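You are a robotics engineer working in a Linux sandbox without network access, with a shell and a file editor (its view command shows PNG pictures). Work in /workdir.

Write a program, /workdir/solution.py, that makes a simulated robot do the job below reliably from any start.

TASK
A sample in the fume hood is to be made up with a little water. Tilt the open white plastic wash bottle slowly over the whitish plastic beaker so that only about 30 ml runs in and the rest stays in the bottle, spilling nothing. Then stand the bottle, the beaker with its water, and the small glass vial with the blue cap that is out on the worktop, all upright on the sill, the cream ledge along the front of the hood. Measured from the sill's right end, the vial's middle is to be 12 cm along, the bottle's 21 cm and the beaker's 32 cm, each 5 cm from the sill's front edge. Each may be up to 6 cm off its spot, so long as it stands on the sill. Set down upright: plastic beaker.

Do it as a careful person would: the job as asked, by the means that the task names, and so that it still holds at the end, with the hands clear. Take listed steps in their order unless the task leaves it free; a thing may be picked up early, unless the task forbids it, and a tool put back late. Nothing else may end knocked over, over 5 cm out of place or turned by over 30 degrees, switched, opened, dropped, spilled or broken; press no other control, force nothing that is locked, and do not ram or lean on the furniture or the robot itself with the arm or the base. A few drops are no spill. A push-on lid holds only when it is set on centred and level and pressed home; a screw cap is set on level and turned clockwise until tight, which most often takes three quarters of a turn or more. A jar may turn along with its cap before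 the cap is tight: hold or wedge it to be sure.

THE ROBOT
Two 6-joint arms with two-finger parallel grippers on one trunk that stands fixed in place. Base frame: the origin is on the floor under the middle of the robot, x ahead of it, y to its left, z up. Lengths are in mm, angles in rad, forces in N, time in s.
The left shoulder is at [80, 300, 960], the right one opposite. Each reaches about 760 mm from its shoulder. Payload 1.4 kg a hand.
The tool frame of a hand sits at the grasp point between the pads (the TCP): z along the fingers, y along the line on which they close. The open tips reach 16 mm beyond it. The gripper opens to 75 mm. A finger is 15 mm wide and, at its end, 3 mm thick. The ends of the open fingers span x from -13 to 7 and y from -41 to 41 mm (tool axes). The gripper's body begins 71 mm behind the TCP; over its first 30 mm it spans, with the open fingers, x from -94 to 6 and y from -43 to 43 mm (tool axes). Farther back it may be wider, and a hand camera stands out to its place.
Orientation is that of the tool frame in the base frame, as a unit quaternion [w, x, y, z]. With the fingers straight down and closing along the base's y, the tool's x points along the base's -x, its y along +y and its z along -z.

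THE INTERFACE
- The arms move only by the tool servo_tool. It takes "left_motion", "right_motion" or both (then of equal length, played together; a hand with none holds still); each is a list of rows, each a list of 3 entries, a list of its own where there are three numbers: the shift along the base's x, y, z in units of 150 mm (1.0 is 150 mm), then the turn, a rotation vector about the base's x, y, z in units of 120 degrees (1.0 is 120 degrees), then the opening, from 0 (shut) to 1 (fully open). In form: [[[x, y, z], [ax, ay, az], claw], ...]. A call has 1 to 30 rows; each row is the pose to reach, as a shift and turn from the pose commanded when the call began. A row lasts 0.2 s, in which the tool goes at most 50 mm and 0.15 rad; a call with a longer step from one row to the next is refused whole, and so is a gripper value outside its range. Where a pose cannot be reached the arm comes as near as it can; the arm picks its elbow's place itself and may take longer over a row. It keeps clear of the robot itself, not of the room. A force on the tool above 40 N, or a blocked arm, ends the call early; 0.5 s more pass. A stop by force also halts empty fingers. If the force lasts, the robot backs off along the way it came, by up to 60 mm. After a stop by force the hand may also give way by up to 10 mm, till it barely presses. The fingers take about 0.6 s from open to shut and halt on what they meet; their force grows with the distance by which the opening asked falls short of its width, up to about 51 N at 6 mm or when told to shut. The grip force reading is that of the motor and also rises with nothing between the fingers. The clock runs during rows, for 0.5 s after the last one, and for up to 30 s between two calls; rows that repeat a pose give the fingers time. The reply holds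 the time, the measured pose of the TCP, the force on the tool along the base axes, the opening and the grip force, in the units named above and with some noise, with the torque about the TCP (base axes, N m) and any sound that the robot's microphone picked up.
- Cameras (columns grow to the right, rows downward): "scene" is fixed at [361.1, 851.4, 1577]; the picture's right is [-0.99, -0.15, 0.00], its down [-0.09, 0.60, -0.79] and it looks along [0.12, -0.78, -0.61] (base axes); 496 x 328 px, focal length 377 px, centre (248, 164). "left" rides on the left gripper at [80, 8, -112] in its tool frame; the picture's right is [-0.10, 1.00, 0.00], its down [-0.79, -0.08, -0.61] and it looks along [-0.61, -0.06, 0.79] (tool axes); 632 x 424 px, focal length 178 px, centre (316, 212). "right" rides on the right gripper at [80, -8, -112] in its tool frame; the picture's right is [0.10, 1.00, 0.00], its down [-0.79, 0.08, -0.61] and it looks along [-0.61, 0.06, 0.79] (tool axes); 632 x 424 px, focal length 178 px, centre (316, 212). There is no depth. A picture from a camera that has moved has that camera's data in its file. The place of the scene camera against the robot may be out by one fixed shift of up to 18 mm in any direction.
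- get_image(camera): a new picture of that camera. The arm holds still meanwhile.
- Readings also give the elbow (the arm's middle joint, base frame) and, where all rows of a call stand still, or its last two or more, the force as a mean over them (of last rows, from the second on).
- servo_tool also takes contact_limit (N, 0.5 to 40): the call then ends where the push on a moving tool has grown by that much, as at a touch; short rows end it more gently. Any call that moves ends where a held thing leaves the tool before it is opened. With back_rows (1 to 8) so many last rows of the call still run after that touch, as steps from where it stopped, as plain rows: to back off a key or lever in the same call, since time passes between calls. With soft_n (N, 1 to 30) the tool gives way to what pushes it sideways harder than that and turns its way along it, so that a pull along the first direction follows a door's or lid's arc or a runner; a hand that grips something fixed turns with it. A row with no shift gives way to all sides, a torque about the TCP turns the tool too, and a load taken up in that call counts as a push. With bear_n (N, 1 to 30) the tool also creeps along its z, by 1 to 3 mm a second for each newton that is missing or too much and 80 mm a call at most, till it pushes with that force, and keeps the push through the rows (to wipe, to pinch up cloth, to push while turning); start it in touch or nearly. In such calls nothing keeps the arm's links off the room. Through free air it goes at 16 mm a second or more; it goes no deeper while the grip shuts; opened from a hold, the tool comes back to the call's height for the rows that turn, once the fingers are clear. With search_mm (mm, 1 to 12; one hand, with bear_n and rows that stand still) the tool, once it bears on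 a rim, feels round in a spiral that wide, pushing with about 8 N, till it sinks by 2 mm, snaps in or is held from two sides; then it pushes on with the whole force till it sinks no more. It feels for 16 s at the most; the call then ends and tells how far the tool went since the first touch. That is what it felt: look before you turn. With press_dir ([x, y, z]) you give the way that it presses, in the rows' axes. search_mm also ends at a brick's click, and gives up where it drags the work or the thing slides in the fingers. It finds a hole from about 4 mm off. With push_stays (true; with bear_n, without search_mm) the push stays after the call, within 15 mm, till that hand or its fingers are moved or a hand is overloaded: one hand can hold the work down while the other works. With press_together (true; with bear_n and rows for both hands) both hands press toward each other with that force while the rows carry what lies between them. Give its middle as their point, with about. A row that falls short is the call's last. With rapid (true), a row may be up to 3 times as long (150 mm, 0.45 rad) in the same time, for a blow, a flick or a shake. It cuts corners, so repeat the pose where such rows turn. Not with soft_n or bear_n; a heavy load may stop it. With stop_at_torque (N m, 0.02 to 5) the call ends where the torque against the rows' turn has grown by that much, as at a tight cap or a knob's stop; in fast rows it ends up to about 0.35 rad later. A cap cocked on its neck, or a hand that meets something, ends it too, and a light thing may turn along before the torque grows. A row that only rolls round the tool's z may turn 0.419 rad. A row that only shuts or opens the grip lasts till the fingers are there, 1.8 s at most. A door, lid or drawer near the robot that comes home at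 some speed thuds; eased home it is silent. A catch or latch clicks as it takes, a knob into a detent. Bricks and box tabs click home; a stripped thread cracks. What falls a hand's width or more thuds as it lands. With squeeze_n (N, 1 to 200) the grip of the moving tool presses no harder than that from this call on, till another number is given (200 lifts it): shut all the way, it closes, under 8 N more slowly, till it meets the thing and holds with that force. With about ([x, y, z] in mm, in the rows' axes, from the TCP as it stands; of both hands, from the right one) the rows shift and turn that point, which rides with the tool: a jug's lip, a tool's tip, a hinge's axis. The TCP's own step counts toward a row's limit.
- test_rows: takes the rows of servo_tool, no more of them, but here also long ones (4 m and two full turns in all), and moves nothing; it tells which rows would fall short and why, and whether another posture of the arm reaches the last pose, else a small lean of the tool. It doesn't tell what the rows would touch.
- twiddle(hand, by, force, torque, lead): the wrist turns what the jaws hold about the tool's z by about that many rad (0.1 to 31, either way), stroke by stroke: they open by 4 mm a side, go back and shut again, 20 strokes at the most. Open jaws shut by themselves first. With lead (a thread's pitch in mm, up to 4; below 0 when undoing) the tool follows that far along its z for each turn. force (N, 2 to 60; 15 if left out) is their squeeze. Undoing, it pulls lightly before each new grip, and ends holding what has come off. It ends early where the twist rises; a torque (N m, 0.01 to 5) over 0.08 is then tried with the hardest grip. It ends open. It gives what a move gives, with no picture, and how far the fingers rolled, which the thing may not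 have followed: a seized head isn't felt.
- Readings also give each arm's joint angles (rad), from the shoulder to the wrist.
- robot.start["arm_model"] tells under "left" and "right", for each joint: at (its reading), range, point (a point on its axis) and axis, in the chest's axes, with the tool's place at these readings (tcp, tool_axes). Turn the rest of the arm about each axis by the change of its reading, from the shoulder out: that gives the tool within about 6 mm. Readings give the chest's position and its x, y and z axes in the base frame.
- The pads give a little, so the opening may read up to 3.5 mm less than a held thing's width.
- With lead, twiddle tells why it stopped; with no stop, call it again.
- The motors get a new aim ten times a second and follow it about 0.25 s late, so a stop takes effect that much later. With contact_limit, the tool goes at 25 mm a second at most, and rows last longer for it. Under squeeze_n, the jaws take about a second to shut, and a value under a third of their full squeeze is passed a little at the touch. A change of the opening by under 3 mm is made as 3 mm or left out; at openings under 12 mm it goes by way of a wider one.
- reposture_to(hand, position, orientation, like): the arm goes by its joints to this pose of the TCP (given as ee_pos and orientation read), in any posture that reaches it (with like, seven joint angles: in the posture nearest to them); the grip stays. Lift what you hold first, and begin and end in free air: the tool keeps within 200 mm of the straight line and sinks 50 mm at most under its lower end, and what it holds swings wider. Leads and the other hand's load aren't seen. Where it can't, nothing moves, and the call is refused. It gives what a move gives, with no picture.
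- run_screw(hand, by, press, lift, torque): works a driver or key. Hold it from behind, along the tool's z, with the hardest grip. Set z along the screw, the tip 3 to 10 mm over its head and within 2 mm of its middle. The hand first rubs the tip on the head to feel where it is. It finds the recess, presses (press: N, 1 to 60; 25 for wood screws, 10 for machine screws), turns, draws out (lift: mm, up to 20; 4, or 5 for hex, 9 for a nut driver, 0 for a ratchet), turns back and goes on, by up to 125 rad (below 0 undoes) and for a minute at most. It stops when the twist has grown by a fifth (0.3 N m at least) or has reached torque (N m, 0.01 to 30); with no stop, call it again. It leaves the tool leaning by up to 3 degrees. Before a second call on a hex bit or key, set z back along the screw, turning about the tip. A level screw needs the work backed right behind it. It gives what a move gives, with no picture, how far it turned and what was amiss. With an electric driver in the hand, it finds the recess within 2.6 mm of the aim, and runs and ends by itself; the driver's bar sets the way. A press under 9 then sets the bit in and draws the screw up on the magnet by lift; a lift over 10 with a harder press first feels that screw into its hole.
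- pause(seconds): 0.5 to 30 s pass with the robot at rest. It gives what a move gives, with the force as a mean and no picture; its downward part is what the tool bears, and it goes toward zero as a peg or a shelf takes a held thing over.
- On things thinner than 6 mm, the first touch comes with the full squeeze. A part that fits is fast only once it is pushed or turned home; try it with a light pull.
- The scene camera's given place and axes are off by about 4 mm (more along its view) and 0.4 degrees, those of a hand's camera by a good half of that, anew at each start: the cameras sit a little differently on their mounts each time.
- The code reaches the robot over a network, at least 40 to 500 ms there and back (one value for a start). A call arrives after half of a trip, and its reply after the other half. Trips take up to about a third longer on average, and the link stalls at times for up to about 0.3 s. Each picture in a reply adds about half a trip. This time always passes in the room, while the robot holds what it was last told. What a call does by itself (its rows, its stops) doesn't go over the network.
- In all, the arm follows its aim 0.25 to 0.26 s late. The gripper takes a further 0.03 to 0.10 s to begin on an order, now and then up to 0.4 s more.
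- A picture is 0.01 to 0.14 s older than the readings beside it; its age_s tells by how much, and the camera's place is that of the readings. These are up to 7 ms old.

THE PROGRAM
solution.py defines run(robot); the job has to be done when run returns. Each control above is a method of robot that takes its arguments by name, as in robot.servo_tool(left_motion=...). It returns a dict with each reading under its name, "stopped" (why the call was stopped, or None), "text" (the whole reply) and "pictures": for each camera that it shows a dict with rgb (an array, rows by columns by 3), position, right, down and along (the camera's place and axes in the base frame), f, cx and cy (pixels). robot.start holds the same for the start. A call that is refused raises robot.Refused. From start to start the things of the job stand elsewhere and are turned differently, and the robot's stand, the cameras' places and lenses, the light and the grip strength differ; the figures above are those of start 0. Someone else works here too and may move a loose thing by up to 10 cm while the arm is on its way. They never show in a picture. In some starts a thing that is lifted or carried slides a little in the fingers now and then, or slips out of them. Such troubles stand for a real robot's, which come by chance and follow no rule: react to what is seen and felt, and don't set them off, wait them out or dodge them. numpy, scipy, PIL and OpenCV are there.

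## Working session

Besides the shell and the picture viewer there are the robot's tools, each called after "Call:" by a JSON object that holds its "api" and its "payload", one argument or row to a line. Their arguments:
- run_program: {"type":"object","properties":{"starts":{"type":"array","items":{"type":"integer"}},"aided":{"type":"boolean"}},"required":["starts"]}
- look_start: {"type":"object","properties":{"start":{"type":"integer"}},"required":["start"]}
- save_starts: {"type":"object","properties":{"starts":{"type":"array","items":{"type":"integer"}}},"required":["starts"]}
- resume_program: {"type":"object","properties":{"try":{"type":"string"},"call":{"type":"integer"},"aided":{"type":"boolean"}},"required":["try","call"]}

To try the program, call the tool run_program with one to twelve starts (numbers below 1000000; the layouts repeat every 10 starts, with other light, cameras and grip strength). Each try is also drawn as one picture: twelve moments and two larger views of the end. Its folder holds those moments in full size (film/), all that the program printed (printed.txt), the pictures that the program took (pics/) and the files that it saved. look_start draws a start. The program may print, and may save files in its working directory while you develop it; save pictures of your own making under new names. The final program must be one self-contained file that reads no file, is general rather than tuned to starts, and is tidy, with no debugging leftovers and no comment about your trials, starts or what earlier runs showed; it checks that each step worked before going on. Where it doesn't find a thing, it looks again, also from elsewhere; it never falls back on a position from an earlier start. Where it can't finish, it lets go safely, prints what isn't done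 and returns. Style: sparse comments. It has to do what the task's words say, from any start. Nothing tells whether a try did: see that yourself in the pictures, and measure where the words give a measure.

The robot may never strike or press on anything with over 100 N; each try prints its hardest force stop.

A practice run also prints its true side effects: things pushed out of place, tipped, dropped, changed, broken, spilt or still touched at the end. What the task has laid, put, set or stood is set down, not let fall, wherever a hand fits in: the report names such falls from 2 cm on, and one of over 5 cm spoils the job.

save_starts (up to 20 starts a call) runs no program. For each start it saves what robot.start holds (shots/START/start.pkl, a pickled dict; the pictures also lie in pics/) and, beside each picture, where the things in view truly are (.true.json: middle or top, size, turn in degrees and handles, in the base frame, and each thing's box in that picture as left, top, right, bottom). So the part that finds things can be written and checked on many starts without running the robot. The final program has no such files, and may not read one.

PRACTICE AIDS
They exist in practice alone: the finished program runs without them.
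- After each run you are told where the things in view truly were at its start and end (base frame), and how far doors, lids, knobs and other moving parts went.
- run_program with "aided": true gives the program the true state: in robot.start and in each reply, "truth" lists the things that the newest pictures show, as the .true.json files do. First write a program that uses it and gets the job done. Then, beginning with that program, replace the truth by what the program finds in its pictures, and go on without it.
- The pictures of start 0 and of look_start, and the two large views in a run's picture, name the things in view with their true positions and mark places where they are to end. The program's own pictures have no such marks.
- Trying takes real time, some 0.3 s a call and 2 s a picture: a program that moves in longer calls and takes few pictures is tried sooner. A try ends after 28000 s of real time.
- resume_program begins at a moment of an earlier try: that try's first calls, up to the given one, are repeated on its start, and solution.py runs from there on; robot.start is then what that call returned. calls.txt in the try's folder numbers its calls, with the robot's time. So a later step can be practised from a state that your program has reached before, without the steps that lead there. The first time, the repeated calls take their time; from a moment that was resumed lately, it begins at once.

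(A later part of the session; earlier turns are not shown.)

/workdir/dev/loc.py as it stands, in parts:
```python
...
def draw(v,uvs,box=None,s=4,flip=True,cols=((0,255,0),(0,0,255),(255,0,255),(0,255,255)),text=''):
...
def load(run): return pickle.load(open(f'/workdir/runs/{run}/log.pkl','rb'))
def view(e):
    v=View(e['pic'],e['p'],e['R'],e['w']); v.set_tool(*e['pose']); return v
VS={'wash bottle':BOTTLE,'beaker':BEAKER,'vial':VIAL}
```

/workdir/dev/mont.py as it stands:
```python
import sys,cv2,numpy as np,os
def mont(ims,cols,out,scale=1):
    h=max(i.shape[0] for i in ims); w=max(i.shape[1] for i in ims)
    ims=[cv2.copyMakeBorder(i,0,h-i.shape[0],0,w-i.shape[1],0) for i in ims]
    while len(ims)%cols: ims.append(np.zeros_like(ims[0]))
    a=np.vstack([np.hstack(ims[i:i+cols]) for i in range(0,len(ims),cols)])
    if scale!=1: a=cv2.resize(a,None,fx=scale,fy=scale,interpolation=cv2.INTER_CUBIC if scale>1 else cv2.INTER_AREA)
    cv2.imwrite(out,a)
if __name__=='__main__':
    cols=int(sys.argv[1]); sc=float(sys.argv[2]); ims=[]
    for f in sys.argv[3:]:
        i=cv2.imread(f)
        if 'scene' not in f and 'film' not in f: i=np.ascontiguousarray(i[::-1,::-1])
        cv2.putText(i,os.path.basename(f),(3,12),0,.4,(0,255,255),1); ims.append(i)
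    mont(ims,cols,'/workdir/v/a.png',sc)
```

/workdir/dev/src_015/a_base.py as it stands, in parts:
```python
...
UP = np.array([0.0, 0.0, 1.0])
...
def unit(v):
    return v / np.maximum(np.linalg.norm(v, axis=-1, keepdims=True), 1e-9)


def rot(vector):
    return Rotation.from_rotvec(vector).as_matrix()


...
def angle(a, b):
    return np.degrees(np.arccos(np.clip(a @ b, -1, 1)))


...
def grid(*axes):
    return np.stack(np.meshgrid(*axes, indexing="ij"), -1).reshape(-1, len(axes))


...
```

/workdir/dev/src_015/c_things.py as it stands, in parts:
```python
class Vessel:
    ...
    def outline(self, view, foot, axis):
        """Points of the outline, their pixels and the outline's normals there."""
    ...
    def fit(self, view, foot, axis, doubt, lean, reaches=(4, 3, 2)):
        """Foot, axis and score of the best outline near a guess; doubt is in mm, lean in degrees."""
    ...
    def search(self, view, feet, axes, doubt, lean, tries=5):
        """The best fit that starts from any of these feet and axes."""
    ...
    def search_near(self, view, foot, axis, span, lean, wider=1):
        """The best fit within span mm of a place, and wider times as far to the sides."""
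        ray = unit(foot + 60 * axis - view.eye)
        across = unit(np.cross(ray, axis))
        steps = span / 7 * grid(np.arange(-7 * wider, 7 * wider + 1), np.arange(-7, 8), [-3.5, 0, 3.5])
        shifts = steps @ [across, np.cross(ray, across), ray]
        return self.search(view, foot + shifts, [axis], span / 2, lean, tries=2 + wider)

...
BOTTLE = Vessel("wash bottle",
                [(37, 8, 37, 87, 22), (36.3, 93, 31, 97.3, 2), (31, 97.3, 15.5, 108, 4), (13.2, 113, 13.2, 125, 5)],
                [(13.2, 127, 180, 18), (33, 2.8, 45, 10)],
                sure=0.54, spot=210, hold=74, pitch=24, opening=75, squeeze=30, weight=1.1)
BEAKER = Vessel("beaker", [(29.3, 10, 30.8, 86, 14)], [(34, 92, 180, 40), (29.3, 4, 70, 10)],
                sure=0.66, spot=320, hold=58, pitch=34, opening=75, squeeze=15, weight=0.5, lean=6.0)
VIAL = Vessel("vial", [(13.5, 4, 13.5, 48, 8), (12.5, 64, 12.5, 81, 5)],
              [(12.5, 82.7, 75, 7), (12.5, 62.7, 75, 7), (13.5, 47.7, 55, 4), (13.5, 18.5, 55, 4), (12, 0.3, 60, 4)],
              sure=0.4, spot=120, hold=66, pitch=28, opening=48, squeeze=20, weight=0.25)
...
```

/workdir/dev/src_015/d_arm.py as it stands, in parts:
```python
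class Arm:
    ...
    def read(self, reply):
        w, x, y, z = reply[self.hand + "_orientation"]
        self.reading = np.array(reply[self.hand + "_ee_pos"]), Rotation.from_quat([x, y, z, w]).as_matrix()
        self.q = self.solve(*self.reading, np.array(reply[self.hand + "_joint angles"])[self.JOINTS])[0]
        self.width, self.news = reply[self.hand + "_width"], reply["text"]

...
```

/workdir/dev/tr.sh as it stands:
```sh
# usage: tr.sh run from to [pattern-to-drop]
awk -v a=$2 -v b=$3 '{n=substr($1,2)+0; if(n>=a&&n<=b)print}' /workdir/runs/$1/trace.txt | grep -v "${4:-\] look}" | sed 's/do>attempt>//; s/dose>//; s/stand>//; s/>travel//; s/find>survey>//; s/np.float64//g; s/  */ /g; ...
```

```bash
cd /workdir && cat src/f_job.py
```

```text
class Job:
    LOOKOUTS = {"right": [(-5, 130, 172, 12, 52), (20, 200, 175, 5, 45), (10, 110, 165, 30, 42)],
                "left": [(-60, 490, 150, -32, 50), (-25, 420, 162, -25, 52), (0, 370, 170, -40, 45)]}
    YAWS = {"right": 14, "left": -28}

    def __init__(self, robot):
        self.arms = self.left, self.right = Arm(robot, "left"), Arm(robot, "right")
        self.standing, self.homes, self.cords = {}, {}, {arm: [] for arm in self.arms}
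        self.full, self.most, self.poured, self.lag = None, 240.0, 0.0, 0.0

    def find_hood(self):
        left, right = self.left, self.right
        left.move(np.array([min(left.pose()[0][0], 270), 310, 1030]), heading(-10, 55), speed=30)
        right.move(np.array([min(right.pose()[0][0], 250), right.pose()[0][1], 1030]), heading(0, 50), speed=30)
        for y, yaw in ((-200, 15), (-300, 5), (-90, 0)):
            right.errors, right.origin, right.doubt = np.zeros(6), np.zeros(3), Arm.UNKNOWN
            right.move(np.array([260, y, 1070]), heading(yaw, 50), speed=30)
            right.origin = np.array([470.0, y, 900])
            view = right.picture()
            rays, length = view.segments(right.cargo())
            guesses = [room_axes(rays, length, rot(np.radians(turn) * UP), 0.08) for turn in range(-24, 25, 8)]
            right.errors[0] = -rotvec(max(guesses, key=lambda guess: guess[1].sum())[0]) @ right.axes[0]
            view.set_tool(*right.pose())
            end = sill_end(view) if right.align(view, 0.08, 100) >= 3 else None
            if end is not None:
                right.correct(view, np.zeros((1, 3)), np.array([[0.0, 1, 0]]), [-end], [4])
                break
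        else:
            raise Failed("the sill wasn't found")
        turn = rot(right.errors[0] * right.axes[0])
        apart = left.points[0] - right.points[0]
        left.errors[0] = right.errors[0] * (left.axes[0] @ right.axes[0])
        left.origin = right.origin + apart - turn @ apart
        left.doubt = np.diag(np.square([0.025, 0.015, 0.02, 0.035, 0.035, 0.035, 20, 8, 8]))
        left.align(left.picture(), 0.08, 25)

    def travel(self, arm, tcp, tool, speed=20, floor=-50):
        """Go to a pose along the lowest way that is clear."""
        at, facing = arm.pose()
        twist = rotvec(tool @ facing.T)

        def gap(place, part):
            return clearance(arm, place, rot(part * twist) @ facing, arm.width, self.standing, arm.cargo())

        need = min(13, gap(at, 0), gap(tcp, 1)) - 1
        for height in [floor, *np.arange(max(floor, min(at[2], tcp[2])) + 20, 215, 15)]:
            first, last = (np.r_[p[:2], max(p[2], height)] for p in (at, tcp))
            if all(gap(first + k * (last - first), k) > need for k in np.linspace(0, 1, 15)):
                break
        if first[2] > at[2] + 2:
            arm.move(first, facing, speed)
        if last[2] > tcp[2] + 2:
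            arm.move(last, tool, speed)
        arm.move(tcp, tool, speed)

    def park(self, arm, which=0):
        *place, yaw, pitch = self.LOOKOUTS[arm.hand][which]
        arm.claw = 1.0
        if np.linalg.norm(arm.pose()[0] - place) > 8:
            self.travel(arm, np.array(place, float), heading(yaw, pitch), 24)

    def survey(self, arm, which):
        self.park(arm, which)
        view, seen = arm.look(), {}
        for sought, enough in ((self.standing, 0.9), (dict.fromkeys(VESSELS), 1)):
            fits = {vessel: vessel.search_ground(view, seen, last) for vessel, last in sought.items()
                    if vessel not in (self.left.vessel, self.right.vessel, *seen)}
            for vessel, (foot, axis, score) in sorted(fits.items(), key=lambda item: -item[1][2]):
                if score > enough * vessel.sure and vessel.clear_of(seen, foot):
                    seen[vessel] = foot, axis
        self.standing.update(seen)
        self.cords[arm].append(cords_on_sill(view, self.standing))
        return seen

    def find(self, arm, vessel):
        for which in range(3):
            if vessel in self.survey(arm, which):
                return self.standing[vessel]
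        raise Blocked(f"the {vessel.name} wasn't found")

    def others(self, vessel):
        return {other: place for other, place in self.standing.items() if other is not vessel}

    def spot(self, arm, vessel):
        cords, others = np.vstack(self.cords[arm]), self.others(vessel)
        if vessel is BOTTLE and not self.in_place(BEAKER):
            others[BEAKER] = free_spot(BEAKER, cords, {}), UP
        return free_spot(vessel, cords, others)

    def in_place(self, vessel):
        foot, axis = self.standing.get(vessel, (np.full(3, 1e3), UP))
        return (np.linalg.norm(foot - vessel.spot) < 52 and abs(foot[2]) < 8 and angle(axis, UP) < 4.5
                and abs(foot[0] - 50) < 52 - 0.8 * vessel.radius)

    def in_hand(self, arm, view):
        """Refit the held vessel; gives its foot and axis in the hood frame."""
        vessel, (foot, axis) = arm.vessel, arm.grasp
        guess = view.tcp + view.tool @ foot, view.tool @ axis
        lean, reach = {BOTTLE: (4, 5), BEAKER: (4, 3), VIAL: (1.5, 3)}[vessel]
        foot, axis, score = vessel.fit(view, *guess, 3, lean, (reach, 3, 2))
        *moved, better = vessel.search_near(view, *guess, 16, 6)
        if better > score + 0.1:
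            foot, axis, score = *moved, better
        if score < 0.6 * vessel.sure or not arm.holds():
            raise Failed(f"the {vessel.name} isn't seen in the hand")
        arm.grasp = (foot - view.tcp) @ view.tool, axis @ view.tool
        return foot, axis

    def pick(self, arm, vessel):
        foot, axis = self.find(arm, vessel)
        axis = axis if vessel.lean > 3 else UP
        options = [(0.15 * abs(turn) + 2.5 * abs(tip), foot + vessel.hold * axis,
                    swing(UP, axis) @ heading(self.YAWS[arm.hand] + turn, vessel.pitch + tip))
                   for turn, tip in grid(np.arange(-32, 33, 4), [-6, -3, 0, 3, 7])]
        tcp, tool = best_pose(arm, options, vessel.opening, self.others(vessel))
        upright, leans = swing(axis, UP) @ tool, [axis]
        arm.claw = vessel.opening / 75
        self.travel(arm, tcp - 100 * tool[:, 2], tool)

        def sight():
            view = arm.look()
            foot, axis, score = vessel.search_near(view, *self.standing[vessel], 14, min(vessel.lean, 2), 3)
            if score < 0.85 * vessel.sure:
                raise Failed(f"the {vessel.name} isn't where it was")
            grip = foot + vessel.hold * axis
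            leans.append(axis if vessel.lean > 3 else UP)
            axis = unit(np.median(leans, 0))
            self.standing[vessel] = grip - vessel.hold * axis, axis
            self.cords[arm].append(cords_on_sill(view, self.standing))
            return grip, swing(UP, axis) @ upright, (grip - view.tcp) @ view.tool

        grip, tool, offset = sight()
        for back, speed in ((65, 10), (45, 6), (45, 3), (45, 3), (2, 4)):
            if speed != 3 or abs(offset[1]) > 1.5:
                arm.move(grip - back * tool[:, 2], tool, speed, learn=back > 2)
                if np.linalg.norm(grip - back * tool[:, 2] - arm.pose()[0]) > 14:
                    raise Failed(f"something holds the hand back from the {vessel.name}")
                grip, tool, offset = sight()
        if np.linalg.norm(offset) > 12:
            raise Failed(f"the hand didn't get to the {vessel.name}")
        arm.grip(0, squeeze_n=vessel.squeeze)
        tcp, tool = arm.pose()
        if abs(arm.width - 2 * vessel.radius + 4) > 9:
            raise Failed(f"the fingers missed the {vessel.name}")
        foot, axis = self.standing.pop(vessel)
        arm.vessel, arm.grasp, self.homes[vessel] = vessel, ((foot - tcp) @ tool, axis @ tool), foot
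        arm.move(tcp + 3 * UP, tool, 1, load=vessel.weight, learn=False)
        arm.move(tcp + (22 - foot[2]) * UP, tool, 8)
        if self.in_hand(arm, arm.look())[0][2] < foot[2] + 8:
            raise Failed(f"the {vessel.name} didn't come up")

    def upright(self, arm, yaw):
        """The tool's axes at which the held vessel is upright."""
        tool = heading(yaw, arm.vessel.pitch)
        return swing(tool @ arm.grasp[1], UP) @ tool

    def volume(self):
        """The ml in the held bottle, read against one background after another till the water line is clear."""
        arm, sights, section = self.right, [], np.pi * BORE ** 2 / 1e3
        for station in (None, (150, 0.02), (163, 0.07), (176, 0.12), (190, 0.05), (170, 0.16), (150, 0.1), (135, 0)):
            if station:
                tool = self.upright(arm, self.YAWS[arm.hand])
                tool = rot(station[1] * tool[:, 1]) @ tool
                places = [np.array([x, station[0], CLUTTER + 4]) - tool @ arm.grasp[0] for x in (110, 95, 80, 65, 50)]
                tcp = next((place for place in places if reachable(arm, [(place, tool)], 12)), places[-1])
                self.travel(arm, tcp, tool, 12, tcp[2] - 10)
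            arm.wait(1.5)
            view = arm.look()
            sights.append((view, *self.in_hand(arm, view)))
            level, margin = water_level(sights, BOTTOM + self.most / section)
            if len(sights) > 3 and margin > 2:
                break
        if margin < 1.2:
            raise Failed("the water in the bottle can't be seen")
        volume = section * (level - BOTTOM)
        self.full = self.full or volume
        self.poured, self.most = self.full - volume, volume + 12
        return volume

    def tip(self, onset, end):
        """Tilt the bottle over the beaker, slowly from onset on, to end and back; gives the tilt reached."""
        arm, start = self.right, onset - 8
        watched = self.find(self.left, BEAKER)
        self.travel(arm, *plan_pour(arm, watched, start, end).pose(0), 12)
        view = arm.look()
        view.mask = view.covered(BOTTLE.hull(*self.in_hand(arm, view)))
        *beaker, score = BEAKER.search_near(view, *watched, 20, 5, 2)
        if score < 0.85 * BEAKER.sure:
            raise Failed("the beaker isn't where it was")
        pour = plan_pour(arm, beaker, start, end)
        # The aim is kept against this view, so that it follows later corrections of the arm's model.
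        seen_from, aim = arm.q, (pour.aim - view.tcp) @ view.tool
        arm.move(*pour.pose(0), 12)
        try:
            for first, last, step in ((0, start, 2.5), (start, onset, 0.7)):
                arm.follow(pour.path(first, last, step))
                foot, axis = self.in_hand(arm, arm.look())
                tcp, tool = arm.pose(seen_from)
                pour.grasp, pour.aim = arm.grasp, tcp + tool @ aim
                if np.linalg.norm(foot + BOTTLE.height * axis - pour.aim) > 22:
                    raise Failed("the bottle's mouth isn't over the beaker")
                arm.move(*pour.pose(last), 2, 0.008)
            foot, _, score = BEAKER.search_near(self.left.look(), *watched, 10, 2)
            if score < 0.75 * BEAKER.sure or np.linalg.norm(foot - watched[0]) > 13:
                raise Failed("the beaker has been moved")
            arm.follow(pour.path(onset, end - 1, 0.3))
            arm.follow(pour.path(end - 1, end, 0.3))
            arm.wait(3)
            return angle(self.in_hand(arm, arm.look())[1], UP)
        finally:
            tilt = angle(arm.pose()[1] @ pour.grasp[1], UP)
            arm.follow(pour.path(tilt, min(tilt, start), 1.2) + pour.path(min(tilt, start), 0, 2.5))

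    def dose(self):
        """Tilt till only the rest can stay in the bottle, read the level, and add to it if that was short."""
        arm = self.right
        if not arm.vessel:
            self.pick(arm, BOTTLE)
        volume = self.volume()
        for _ in range(5):
            if self.poured > DOSE - 3:
                return
            foot, axis = arm.grasp
            if -foot @ axis > BOTTLE.hold + 10 or angle(heading(0, BOTTLE.pitch) @ axis, UP) > 9:
                raise Blocked("the bottle has slid in the fingers")
            reached = self.tip(tilt_for(volume) - 5 + min(self.lag, 0), tilt_for(self.full - DOSE) + self.lag)
            self.most = min(self.most, retained(reached) + 14)
            before, volume = volume, self.volume()
            lag = reached - tilt_for(volume)
            self.lag = self.lag + 0.6 * (lag - self.lag) if before - volume > 2 else max(self.lag + 0.4, lag)

    def put_down(self, arm, spot):
        vessel, foot = arm.vessel, arm.grasp[0]
        tools = [(0.15 * abs(turn), self.upright(arm, self.YAWS[arm.hand] + turn)) for turn in range(-32, 33, 4)]
        _, tool = best_pose(arm, [(cost, spot - tool @ foot, tool) for cost, tool in tools],
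                            vessel.opening, self.others(vessel))
        self.travel(arm, np.r_[spot[:2], 22] - tool @ foot, tool, 12)
        for height, speed in ((8, 4), (-3, 1.5), (-4, 1.5), (-6, 1.5), (None, 0)):
            above = self.in_hand(arm, arm.look())[0][2] - spot[2]
            if height is None or (height < 0 and above < 2.5):
                break
            foot, axis = arm.grasp
            tool = swing(tool @ axis, UP) @ tool
            arm.move(spot + height * UP - tool @ foot, tool, speed, 0.05, learn=height > 0)
        if above > 8:
            raise Failed(f"the {vessel.name} doesn't come down")
        self.standing[vessel] = spot, UP
        self.release(arm)

    def release(self, arm):
        """Let the weight go, open the fingers and draw them straight back."""
        opening = arm.vessel.opening if arm.holds() else 75
        if arm.load:
            arm.follow([arm.pose()] * 3, load=0, learn=False)
        arm.vessel = None
        arm.grip(75 * arm.claw or opening)
        tcp, tool = arm.pose()
        arm.move(tcp - 40 * tool[:, 2], tool, 4, learn=False)
        arm.move(tcp - 100 * tool[:, 2], tool, 12)

    def stand(self, vessel, arm):
        if not arm.vessel:
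            self.pick(arm, vessel)
        spot = self.spot(arm, vessel)
        self.put_down(arm, spot)
        foot, _, score = vessel.search_near(arm.look(), spot, UP, 14, 1)
        self.standing[vessel] = foot, UP
        if score < 0.85 * vessel.sure or not self.in_place(vessel):
            raise Failed(f"the {vessel.name} isn't seen on its spot")
        self.park(arm)

    def attempt(self, step, *arguments):
        """Run a step. After trouble, draw back the empty hands and give the trouble."""
        try:
            step(*arguments)
            return None
        except Failed as trouble:
            print(f"{step.__name__}: {trouble}")
            for arm in self.arms:
                arm.wait(1)
                if step != self.release and not arm.holds() and (arm.vessel or arm.pose()[0][2] < 100):
                    self.attempt(self.release, arm)
            return trouble

    def put_back(self, arm):
        for _ in range(3):
            if arm.vessel:
                self.attempt(self.put_down, arm, self.homes[arm.vessel])
        if not arm.vessel:
            self.attempt(self.park, arm)

    def bring(self, vessel):
        """Stand a vessel on its spot, with the other hand if the first can't; else put it back."""
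        arms = [arm for arm in self.arms if arm.vessel in (None, vessel)][::1 if vessel is BEAKER else -1]
        for _ in range(5 if arms else 0):
            trouble = self.attempt(self.stand, vessel, arms[0])
            if not trouble:
                return
            if isinstance(trouble, Blocked):
                self.put_back(arms[0])
                arms = arms if arms[0].vessel else arms[::-1]
        for arm in arms:
            self.put_back(arm)

    def review(self):
        """Look at the sill afresh; gives the vessels that aren't seen in their places."""
        missing = list(VESSELS)
        for arm, which in ((self.right, 0), (self.left, 0), (self.right, 1), (self.right, 2)):
            if missing and not arm.vessel:
                try:
                    seen = self.survey(arm, which)
                except Failed:
                    continue
                missing = [vessel for vessel in missing if vessel not in seen or not self.in_place(vessel)]
        return missing

    def do(self):
        """Gives what is left undone."""
        if all(self.attempt(self.find_hood) for _ in range(2)):
            return ["the whole job, as the sill wasn't found"]
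        for _ in range(6):
            trouble = self.attempt(self.dose)
            if not trouble:
                break
            if isinstance(trouble, Blocked):
                self.put_back(self.right)
        missing = VESSELS
        for _ in range(2):
            for vessel in missing:
                self.bring(vessel)
            missing = self.review()
            if not missing:
                break
        for arm in self.arms:
            if not arm.vessel:
                tcp, tool = arm.pose()
                self.attempt(self.travel, arm, np.r_[-70, tcp[1:]], tool)
        undone = [f"the {vessel.name} doesn't stand on its spot" for vessel in missing]
        if abs(self.poured - DOSE) > 6:
            undone.insert(0, f"{self.poured:.0f} ml were poured instead of {DOSE:.0f}")
        return undone


def run(robot):
    job = Job(robot)
    undone = job.do()
    print("Not done: " + "; ".join(undone) if undone else f"Done, with about {job.poured:.0f} ml in the beaker.")
```

```bash
cd /workdir && cat dev/t70.py && cat dev/loc.py && cat dev/hook.py && sh dev/tr.sh 015_start2906 84 110 | cut -c1-220
```

```text
exec(open('/workdir/dev/loc.py').read())
L=load(sys.argv[1]); ims=[]
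for i in map(int,sys.argv[2:]):
    e=L[i]; v=view(e)
    uv=[VS[n].outline(v,f,a)[1] for n,f,a,sc in e['fits'] if n=='beaker']
    ims.append(draw(v,uv,box=(130,40,500,330),s=1.3,text='%d %s'%(i,e['tag'])))
mont(ims,3,'/workdir/v/a.png')
import sys,pickle,glob; sys.path.insert(0,'/workdir/dev')
exec(''.join(open(f).read() for f in sorted(glob.glob('/workdir/src/[a-e]_*.py'))))
from mont import mont
np.set_printoptions(precision=1,suppress=True,linewidth=170)
OFF={0:(0,0),1:(0,0),2:(-100,50),3:(-100,0),4:(-50,0),5:(-100,50),6:(-100,0),7:(-50,0),8:(-100,0),9:(-50,0)}
def origin(s): return np.array([505+OFF[s%10][0],-260+OFF[s%10][1],918.])
def truth(s): return dict(bottle=np.array([147,125,-22.]) if s%10==1 else np.array([143,106,-22.]),beaker=np.array([135.3,291.5,-20]),vial=np.array([215,120,-22.]))
def draw(v,uvs,box=None,s=4,flip=True,cols=((0,255,0),(0,0,255),(255,0,255),(0,255,255)),text=''):
    al=np.vstack(uvs)
    if box is None: box=np.r_[np.maximum(al.min(0)-8,0),np.minimum(al.max(0)+8,v.rgb.shape[1::-1])]
    x0,y0,x1,y1=box
    M=np.array([[s,0,-s*x0],[0,s,-s*y0]],float)
    im=cv2.warpAffine(np.ascontiguousarray(v.rgb[...,::-1]),M,(int((x1-x0)*s),int((y1-y0)*s)),flags=cv2.INTER_CUBIC)
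    for j,u in enumerate(uvs):
        for p in u: cv2.circle(im,(int(round((p[0]-x0)*s)),int(round((p[1]-y0)*s))),1,cols[j%len(cols)],-1)
    im=np.ascontiguousarray(im[::-1,::-1]) if flip else im
    cv2.putText(im,text,(3,12),0,.42,(0,255,255),1); return im
class Fake:
    def __init__(s,st): s.start=pickle.load(open(f'/workdir/shots/{st%20}/start.pkl','rb'))
    def get_image(s,camera): return {'pictures':{camera:s.pic}}
def replay(arm,e):
    arm.robot.pic=e['pic']
    if 'state' in e: arm.read(e['state'])
    else: arm.reading=(e['p'],e['R']); arm.q=e['q']; arm.width=e['w']
    return arm.picture()
def load(run): return pickle.load(open(f'/workdir/runs/{run}/log.pkl','rb'))
def view(e):
    v=View(e['pic'],e['p'],e['R'],e['w']); v.set_tool(*e['pose']); return v
VS={'wash bottle':BOTTLE,'beaker':BEAKER,'vial':VIAL}


# ---- dev logging (not part of the final program)
import pickle, sys, traceback, time
np.set_printoptions(precision=1, suppress=True, linewidth=200)
LOG, OUT, STATE = [], open("trace.txt", "w"), {"truth": {}, "clock": 0, "calls": 0}
def say(*a):
    print("[%d %.0fs]" % (STATE["calls"], STATE["clock"]), *a, file=OUT); OUT.flush()
def caller(n=2):
    return ">".join([f.name for f in traceback.extract_stack()[:-n] if f.name in dir(Job) and f.name not in ("do", "attempt", "travel", "stand", "dose", "find", "bring")][-2:])
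class Spy:
    def __init__(self, robot): self.r, self.start, self.Refused = robot, robot.start, robot.Refused
    def __getattr__(self, name):
        def call(**kw):
            r = getattr(self.r, name)(**kw); STATE["calls"] += 1; STATE["clock"] = r.get("clock", STATE["clock"]); STATE["last"] = r
            if name == "get_image": STATE["truth"] = {t["name"]: t for t in r.get("truth", [])}
            for l in r["text"].split("\n"):
                if name != "get_image" and not l.startswith(("left_", "right_", "chest", "clock", "left joints", "right joints")) and l.replace("click", "").strip(", ") not in ("heard:", ""): say("  >>", l)
            return r
        return call
def wrap(cls, name, after):
    f = getattr(cls, name)
    def g(self, *a, **k):
        r = f(self, *a, **k); after(self, r, *a, **k); return r
    setattr(cls, name, g)
NAMES = {"wash bottle": "wash bottle", "beaker": "plastic beaker", "vial": "sample vial"}
def on_picture(arm, v):
    v.index = len(LOG)
    LOG.append(dict(tag=caller(), cam=arm.hand, pic=STATE["last"]["pictures"][arm.hand], p=arm.reading[0], R=arm.reading[1], q=arm.q, w=arm.width, t=STATE["clock"], truth=STATE["truth"], pose=arm.pose(), fits=[], call=STATE["calls"]))
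def on_align(arm, n, v, *a):
    e = LOG[v.index]; p0, R0 = e["pose"]; e["pose"] = arm.pose(); e["errors"], e["origin"], e["doubt"] = arm.errors, arm.origin, arm.doubt
    say("look", v.index, arm.hand, e["tag"], "n", n, "tcp", v.tcp, "jump", v.tcp - p0, np.degrees(rotvec(v.tool @ R0.T)))
def report(vessel, v, foot, axis, score, how):
    t = LOG[v.index]["truth"].get(NAMES[vessel.name]); LOG[v.index]["fits"].append((vessel.name, foot, axis, score))
    at = axis @ v.tool
    say("   ", how, vessel.name, foot, "tilt %.1f" % angle(axis, UP), "score %.2f" % score, "tool", (foot + vessel.hold * axis - v.tcp) @ v.tool, "pitch %.1f roll %.1f" % (np.degrees(np.arctan2(-at[2], -at[0])), np.degrees(at[1])),
        *(["| mid", (foot + {"wash bottle": 63.5, "beaker": 46, "vial": 40}[vessel.name] * axis).round(), "true", np.array(t["centre"]) - STATE["o"], t["tilt"]] if t else []))
wrap(Arm, "picture", on_picture); wrap(Arm, "align", on_align)
wrap(Vessel, "search_near", lambda s, r, v, *a, **k: report(s, v, *r, "near") if "in_hand" not in caller() else 0)
wrap(Vessel, "search_ground", lambda s, r, v, *a, **k: report(s, v, *r, "all"))
wrap(Job, "in_hand", lambda s, r, arm, v: report(arm.vessel, v, *r, arm.vessel.score(v, *r), "hand"))
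def on_follow(arm, r, poses, *a, **k):
    p, R = arm.pose(); say("move", arm.hand, caller(), len(poses), "to", poses[-1][0], "miss", p - poses[-1][0], np.degrees(rotvec(R @ poses[-1][1].T)), "bias", (arm.bias * 1e3).round().astype(int), "w", arm.width)
wrap(Arm, "follow", on_follow)
wrap(Job, "spot", lambda s, r, arm, v: say("spot", v.name, r))
wrap(Arm, "grip", lambda arm, r, *a, **k: say("grip", arm.hand, arm.width, STATE["last"][arm.hand + "_finger_force"]))
_level, _plan, _run = water_level, plan_pour, run
def water_level(sights, top):
    r = _level(sights, top); say("level %.1f margin %.1f | last %.1f %.1f" % (*r, *_level(sights[-1:], top))); STATE["m"] = (len(sights), r[1]); return r
wrap(Job, "volume", lambda s, r: (say("volume %.1f poured %.1f" % (r, s.poured)), print("v %.1f (%d, %.1f)" % (r, *STATE["m"]), end=" ")))
wrap(Job, "tip", lambda s, r, *a: (say("tipped %.1f" % r, np.array(a)), print("t %.1f" % r, end=" ")))
wrap(Job, "attempt", lambda s, r, *a: say("TROUBLE", r) if r else 0)
def plan_pour(*a):
    t = time.time(); r = _plan(*a); say("plan", np.degrees(np.arctan2(r.way[1], r.way[0])), r.twist, r.aim, np.array(a[2:]), "%.1fs" % (time.time() - t)); return r
def run(robot):
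    T = {t["name"]: t for t in robot.start.get("truth", [])}
    STATE["o"] = np.array(T["hood sill"]["top"]) - [59, 410, 0] if T else 0
    try: _run(Spy(robot))
    except Exception: say(traceback.format_exc()); print(traceback.format_exc()[-600:])
    finally: pickle.dump(LOG, open("log.pkl", "wb"))
[84 184s] near beaker [134.7 288. -18.4] tilt 8.1 score 0.63 tool [1.3 2.7 46.1] pitch 36.6 roll -0.5
[85 186s] move left pick 3 to [94.9 304.1 62.6] miss [0.3 0.8 -3.3] [0.2 0.5 0.3] bias [1 -2 -1 -4 1 -1] w 75.0
[86 186s] near beaker [133.1 289.4 -16.9] tilt 7.8 score 0.60 tool [-3.9 -0.9 42.1] pitch 35.1 roll 0.2
[87 191s] move left pick 15 to [129.8 297.5 41.6] miss [0. 0.1 3.4] [-0.3 0.1 0. ] bias [1 -2 -1 -4 1 -1] w 75.0
[88 191s] near beaker [134.9 287.9 -20.5] tilt 8.2 score 0.65 tool [5.5 -0.6 7.3] pitch 34.6 roll -0.0
[89 194s] grip left 64.6 15.2
[90 196s] move left pick 5 to [131.4 297.2 50.3] miss [-0.2 -0.2 -0.7] [0.2 0.2 -0.1] bias [1 -2 -1 -4 1 -1] w 64.6
[91 199s] move left pick 8 to [131.4 297.2 89.9] miss [1. -0.3 -1.1] [-0.1 -0. -0.1] bias [1 -5 -1 -1 1 -1] w 64.6
[92 199s] hand beaker [134.7 287.9 20.4] tilt 6.7 score 0.67 tool [8.6 -0.8 6.6] pitch 33.2 roll -1.3
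[92 199s] spot beaker [59. 285. 0.]
[93 204s] move left put_down 10 to [59. 286.3 90.8] miss [0.4 0.8 -0.3] [0.1 -0.1 0.1] bias [1 -4 -1 -1 1 0] w 64.2
[96 208s] TROUBLE the beaker isn't seen in the hand
[96 208s] spot beaker [59. 285. 0.]
[97 210s] move left put_down 3 to [59. 286.3 90.8] miss [0.7 -0. 2.8] [0. -0.2 0.2] bias [1 -4 3 -1 -2 0] w 64.2
[100 214s] TROUBLE the beaker isn't seen in the hand
[100 214s] spot beaker [59. 285. 0.]
[101 216s] move left put_down 3 to [59. 286.3 90.8] miss [-0.2 0.4 1.2] [-0. -0.2 0.1] bias [1 -1 2 0 -4 0] w 64.2
[104 220s] TROUBLE the beaker isn't seen in the hand
[104 220s] spot beaker [59. 285. 0.]
[105 222s] move left put_down 3 to [59. 286.3 90.8] miss [-0.3 -0. 1.6] [-0.2 -0.3 -0.1] bias [1 2 0 0 -3 0] w 64.2
[108 226s] TROUBLE the beaker isn't seen in the hand
[108 226s] spot beaker [59. 285. 0.]
[109 228s] move left put_down 3 to [59. 286.3 90.8] miss [-0.4 -0.1 1.5] [-0. -0. -0.2] bias [1 3 2 -3 -3 0] w 64.2
```

```bash
cd /workdir && python3 dev/t70.py 015_start2906 30 31 32 33 34 35 && cat runs/015_start2906/report.txt 2>/dev/null | head -30; ls runs/015_start2906
```

```text
calls.txt
film
film.png
log.pkl
pics
printed.txt
solution.py
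trace.txtTraceback (most recent call last):
  File "/workdir/dev/t70.py", line 6, in <module>
    ims.append(draw(v,uv,box=(130,40,500,330),s=1.3,text='%d %s'%(i,e['tag'])))
               ~~~~^^^^^^^^^^^^^^^^^^^^^^^^^^^^^^^^^^^^^^^^^^^^^^^^^^^^^^^^^^^
  File "<string>", line 9, in draw
    return _nx.concatenate(arrs, 0, dtype=dtype, casting=casting)
           ~~~~~~~~~~~~~~~^^^^^^^^^^^^^^^^^^^^^^^^^^^^^^^^^^^^^^^
ValueError: need at least one array to concatenate
```

View /workdir/v/a.png

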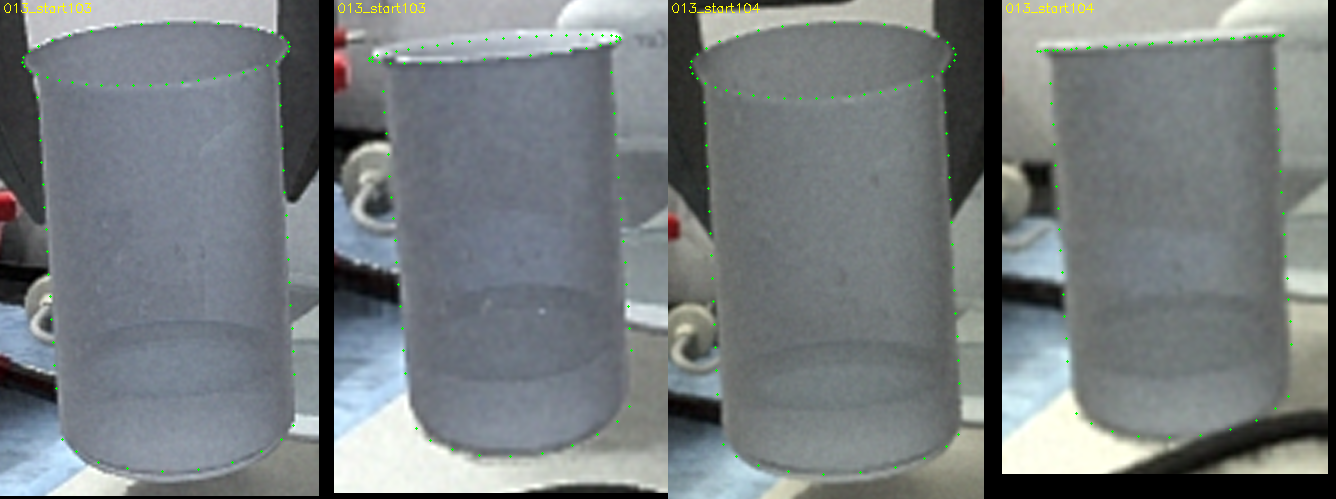

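```bash
cd /workdir && cat > dev/t70.py <<'E'
exec(open('/workdir/dev/loc.py').read())
L=load(sys.argv[1]); ims=[]
for i in map(int,sys.argv[2:]):
    e=L[i]; v=view(e)
    uv=[VS[n].outline(v,f,a)[1] for n,f,a,sc in e['fits'] if n=='beaker'] or [np.zeros((1,2))]
    ims.append(draw(v,uv,box=(170,40,460,330),s=1.5,text='%d %s'%(i,e['tag'])))
mont(ims,3,'/workdir/v/a.png')
E
python3 dev/t70.py 015_start2906 30 31 32 33 34 35
```

```text
(no output)
```

View /workdir/v/a.png

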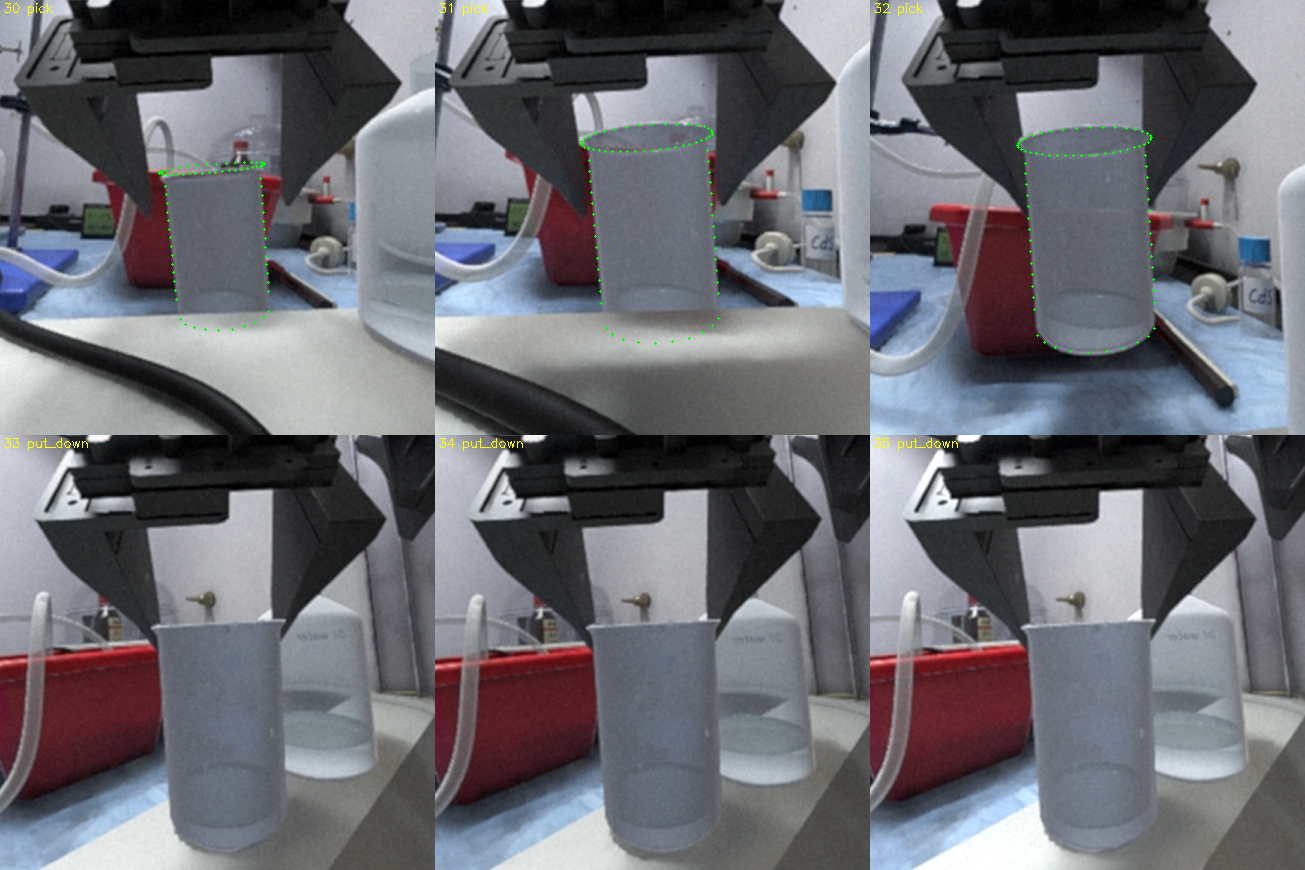

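```bash
cd /workdir && cat > dev/t75.py <<'E'
exec(open('/workdir/dev/loc.py').read())
import time
L=load('015_start2906'); ims=[]
e=L[32]; v=view(e); n,f,a,sc=e['fits'][-1]
grasp=((f-v.tcp)@v.tool, a@v.tool)
for i in [33,34,37,38,39,40,45,len(L)-3,len(L)-1]:
    e=L[i]
    if e['cam']!='left': continue
    v=view(e); foot,axis=v.tcp+v.tool@grasp[0], v.tool@grasp[1]
    t=time.time()
    feet=foot+grid(np.arange(-44,9,2.5),np.arange(-15,16,5),[-3,0,3])@[axis,unit(np.cross(v.tool[:,1],axis)),v.tool[:,1]]
    axes=[rot(np.radians(k)*v.tool[:,1])@axis for k in (0,-8,8,-16,16)]
    f,a,s=BEAKER.search(v,feet,axes,6,6)
    at=a@v.tool
    print(i,e['tag'],e['w'],f,'tilt %.1f'%angle(a,UP),'%.2f'%s,(f+58*a-v.tcp)@v.tool,np.degrees(np.arctan2(-at[2],-at[0])).round(1),'%.2fs'%(time.time()-t))
    ims.append(draw(v,[BEAKER.outline(v,f,a)[1]],box=(170,40,460,330),s=1.3,text='%d'%i))
mont(ims,4,'/workdir/v/a.png')
E
python3 dev/t75.py; cat runs/015_start2906/printed.txt | cut -c1-200 | head -8; sed -n 88,100p runs/015_start2906/calls.txt | cut -c1-200
```

```text
33 put_down 64.2 [ 61.3 283.2  -1. ] tilt 1.7 0.75 [27.  -0.5 21.6] 34.9 0.20s
34 put_down 64.2 [ 62.6 282.2   1.8] tilt 1.9 0.70 [27.2 -0.5 21.6] 34.9 0.19s
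37 put_down 64.2 [ 66.  274.9   0.7] tilt 2.0 0.70 [22.2 -2.6 27.8] 35.0 0.20s
38 put_back>put_down 64.2 [144.2 283.   -2.7] tilt 1.5 0.68 [22.2  1.  28.1] 34.9 0.23s
39 put_back>put_down 64.2 [143.7 280.4  -0.2] tilt 1.4 0.68 [22.4  1.1 28.4] 34.9 0.35s
40 put_back>put_down 64.2 [145.9 281.5  -1.9] tilt 1.5 0.66 [21.9  1.5 29.5] 34.9 0.38s
v 87.9 (4, 3.1) t 98.4 v 60.4 (4, 18.7) stand: the beaker isn't seen in the hand
stand: the beaker isn't seen in the hand
stand: the beaker isn't seen in the hand
stand: the beaker isn't seen in the hand
stand: the beaker isn't seen in the hand
put_down: the beaker isn't seen in the hand
put_down: the beaker isn't seen in the hand
put_down: the beaker isn't seen in the hand
88 191.4 s get_image
89 194.0 s servo_tool
90 196.2 s servo_tool
91 198.9 s servo_tool
92 199.1 s get_image
93 203.6 s servo_tool
94 203.8 s get_image
95 206.0 s pause
96 207.7 s pause
97 209.8 s servo_tool
98 210.0 s get_image
99 212.2 s pause
100 213.9 s pause
```

View /workdir/v/a.png

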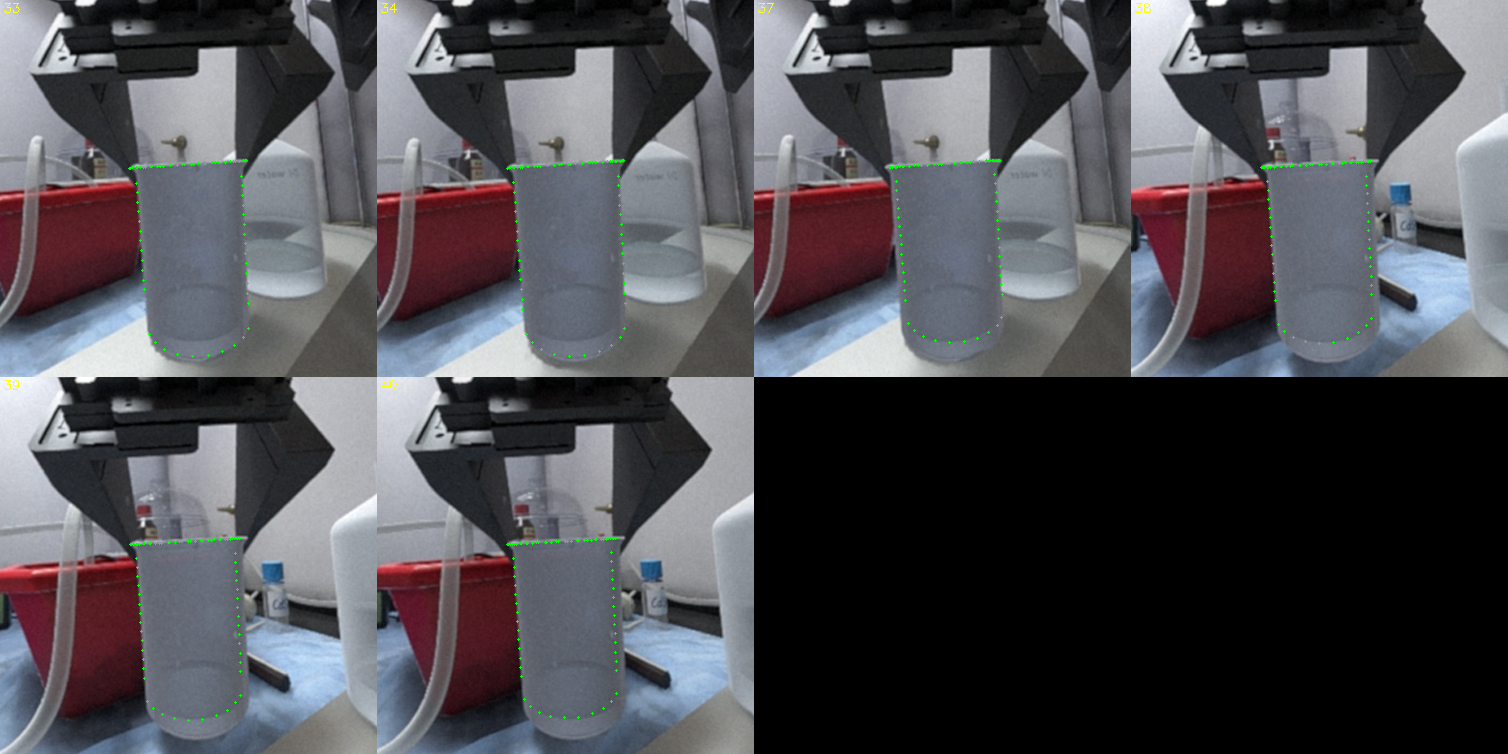

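```bash
cd /workdir && cat > dev/t76.py <<'E'
exec(open('/workdir/dev/loc.py').read())
import time
rng=np.random.default_rng(0)
def old(vessel,view,guess):
    lean, reach = {BOTTLE: (4, 5), BEAKER: (4, 3), VIAL: (1.5, 3)}[vessel]
    foot, axis, score = vessel.fit(view, *guess, 3, lean, (reach, 3, 2))
    *moved, better = vessel.search_near(view, *guess, 16, 6)
    if better > score + 0.1: foot, axis, score = *moved, better
    return foot,axis,score
def slid(vessel,view,guess):
    across=view.tool[:,1]
    feet=guess[0]+grid(np.arange(-44,9,2),[-6,0,6])@[guess[1],np.cross(across,guess[1])]
    axes=[rot(turn*across)@guess[1] for turn in np.radians([0,-8,8,-16,16])]
    return vessel.search(view,feet,axes,4,5)
if __name__=='__main__':
    rows=[]
    for run in sorted(glob.glob('/workdir/runs/%s*'%sys.argv[1])):
        L=load(run.split('/')[-1])
        for i,e in enumerate(L):
            if not ('put_down' in e['tag'] or 'volume' in e['tag']) or not e['fits'] or rng.random()>0.3: continue
            n,f,a,sc=e['fits'][-1]; V=VS[n]; v=view(e)
            out=[n[:4],sc]
            for s,t in ((0,0),(rng.uniform(12,35 if V is BEAKER else 18),rng.uniform(-10,10)),(rng.uniform(0,10),rng.choice([-1,1])*rng.uniform(8,18))):
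                a2=rot(np.radians(t)*v.tool[:,1])@a; piv=f+V.hold*a
                g=(piv-V.hold*a2+s*a2,a2)
                o=old(V,v,g); w=slid(V,v,g)
                out+=[np.linalg.norm(o[0]-f),o[2],np.linalg.norm(w[0]-f),w[2]]
            rows.append(out)
    pickle.dump(rows,open('/workdir/v/t76.pkl','wb'))
    for n in ('wash','beak','vial'):
        R=np.array([r[1:] for r in rows if r[0]==n]); print(n,len(R),'true score pct',np.percentile(R[:,0],[0,10,50]).round(2).tolist())
        for k in range(3):
            eo,so,ew,sw=R[:,1+4*k:5+4*k].T
            e=np.where(sw>so+0.1,ew,eo); e2=np.where(sw>so+0.05,ew,eo)
            print('  case',k,'old>5:',(eo>5).sum(),'slid>5:',(ew>5).sum(),'both(.1)>5:',(e>5).sum(),'both(.05)',(e2>5).sum(),'max',e.max().round(1),'scores of bad old',np.sort(so[eo>5])[::-1][:6].round(2).tolist())
E
time python3 dev/t76.py 015
```

```text
wash 39 true score pct [0.63, 0.71, 0.76]
  case 0 old>5: 0 slid>5: 1 both(.1)>5: 0 both(.05) 1 max 0.3 scores of bad old []
  case 1 old>5: 3 slid>5: 0 both(.1)>5: 2 both(.05) 2 max 6.2 scores of bad old [0.75, 0.65, 0.52]
  case 2 old>5: 11 slid>5: 0 both(.1)>5: 0 both(.05) 0 max 4.3 scores of bad old [0.6, 0.56, 0.49, 0.49, 0.48, 0.42]
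beak 9 true score pct [0.61, 0.66, 0.69]
  case 0 old>5: 0 slid>5: 0 both(.1)>5: 0 both(.05) 0 max 0.2 scores of bad old []
  case 1 old>5: 7 slid>5: 0 both(.1)>5: 1 both(.05) 0 max 39.6 scores of bad old [0.59, 0.56, 0.52, 0.45, 0.43, 0.42]
  case 2 old>5: 4 slid>5: 0 both(.1)>5: 0 both(.05) 0 max 5.0 scores of bad old [0.55, 0.47, 0.41, 0.35]
vial 12 true score pct [0.52, 0.53, 0.62]
  case 0 old>5: 0 slid>5: 4 both(.1)>5: 0 both(.05) 2 max 1.3 scores of bad old []
  case 1 old>5: 3 slid>5: 4 both(.1)>5: 3 both(.05) 3 max 8.1 scores of bad old [0.67, 0.59, 0.53]
  case 2 old>5: 8 slid>5: 3 both(.1)>5: 6 both(.05) 4 max 11.1 scores of bad old [0.7, 0.64, 0.6, 0.56, 0.55, 0.5]
real	1m29.420s
user	1m28.984s
sys	0m0.414s
```

```bash
cd /workdir && cat > dev/t77.py <<'E'
exec(open('/workdir/dev/loc.py').read())
rng=np.random.default_rng(1)
def three(vessel,view,guess):
    lean, reach = {BOTTLE: (4, 5), BEAKER: (4, 3), VIAL: (1.5, 3)}[vessel]
    across=view.tool[:,1]
    feet=guess[0]+grid(np.arange(-44,9,2),[-6,0,6])@[guess[1],np.cross(across,guess[1])]
    axes=[rot(turn*across)@guess[1] for turn in np.radians([0,-8,8,-16,16])]
    return vessel.fit(view, *guess, 3, lean, (reach, 3, 2)), vessel.search_near(view, *guess, 16, 6), vessel.search(view,feet,axes,4,5)
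rows=[]
for run in sorted(glob.glob('/workdir/runs/%s*'%sys.argv[1])):
    L=load(run.split('/')[-1])
    for i,e in enumerate(L):
        if not ('put_down' in e['tag'] or 'volume' in e['tag'] or 'tip' in e['tag']) or not e['fits'] or e['w']>74: continue
        n,f,a,sc=e['fits'][0]; V=VS[n]; v=view(e)
        if rng.random()>(0.25 if V is BOTTLE else 0.9): continue
        for k,(s,t) in enumerate(((0,0),(rng.uniform(12,35 if V is BEAKER else 18),rng.uniform(-10,10)),(rng.uniform(0,10),rng.choice([-1,1])*rng.uniform(8,18)))):
            a2=rot(np.radians(t)*v.tool[:,1])@a; piv=f+V.hold*a
            g=(piv-V.hold*a2+s*a2,a2)
            rows.append((run[-8:],i,n,k,sc,[(np.linalg.norm(r[0]-f),abs((r[0]-f)@a),angle(r[1],a),r[2],np.linalg.norm(r[0]-g[0])) for r in three(V,v,g)]))
pickle.dump(rows,open('/workdir/v/t77_%s.pkl'%sys.argv[1],'wb'))
E
(python3 dev/t77.py 015 & python3 dev/t77.py 014; wait); cat > dev/t78.py <<'E'
import pickle,numpy as np
rows=sum((pickle.load(open('/workdir/v/t77_%s.pkl'%k,'rb')) for k in ('014','015')),[])
for n in ('wash bottle','beaker','vial'):
    for k in range(3):
        R=np.array([r[5] for r in rows if r[2]==n and r[3]==k]); out=[]
        for name,pen in (('old',[0,.1,9]),('new',[0,.1,.1]),('new.07',[0,.07,.07]),('slid',[0,9,.1]),('dist',None)):
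            s=R[:,:,3]-(np.array(pen) if pen else 0.1*np.clip(R[:,:,4]/5,0,1))
            b=R[np.arange(len(R)),s.argmax(1)]
            out.append('%s: %d/%d/%d (%.0f)'%(name,(b[:,0]>5).sum(),(b[:,1]>4).sum(),(b[:,2]>4).sum(),b[:,0].max()))
        print(n,k,len(R),' | '.join(out))
E
python3 dev/t78.py
```

```text
wash bottle 0 109 old: 0/0/0 (4) | new: 0/0/0 (4) | new.07: 0/0/0 (4) | slid: 0/0/0 (4) | dist: 0/0/0 (4)
wash bottle 1 109 old: 3/1/1 (14) | new: 2/0/1 (6) | new.07: 2/0/1 (6) | slid: 1/0/1 (6) | dist: 2/0/1 (6)
wash bottle 2 109 old: 38/17/32 (24) | new: 2/0/0 (6) | new.07: 2/0/0 (6) | slid: 0/0/0 (4) | dist: 2/0/0 (6)
beaker 0 58 old: 0/0/0 (1) | new: 0/0/0 (1) | new.07: 0/0/0 (1) | slid: 0/0/0 (1) | dist: 0/0/0 (3)
beaker 1 58 old: 43/41/21 (40) | new: 2/2/1 (34) | new.07: 1/1/1 (34) | slid: 2/2/1 (34) | dist: 0/0/0 (2)
beaker 2 58 old: 21/18/22 (35) | new: 1/1/1 (19) | new.07: 1/1/1 (19) | slid: 0/0/0 (3) | dist: 1/1/1 (19)
vial 0 61 old: 0/0/0 (1) | new: 2/0/2 (7) | new.07: 5/0/4 (7) | slid: 2/0/2 (7) | dist: 3/0/6 (7)
vial 1 61 old: 24/2/23 (20) | new: 24/2/22 (20) | new.07: 24/2/22 (20) | slid: 28/5/25 (30) | dist: 22/0/21 (14)
vial 2 61 old: 41/8/44 (21) | new: 23/2/26 (30) | new.07: 23/2/26 (30) | slid: 21/2/26 (34) | dist: 20/3/23 (30)
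```

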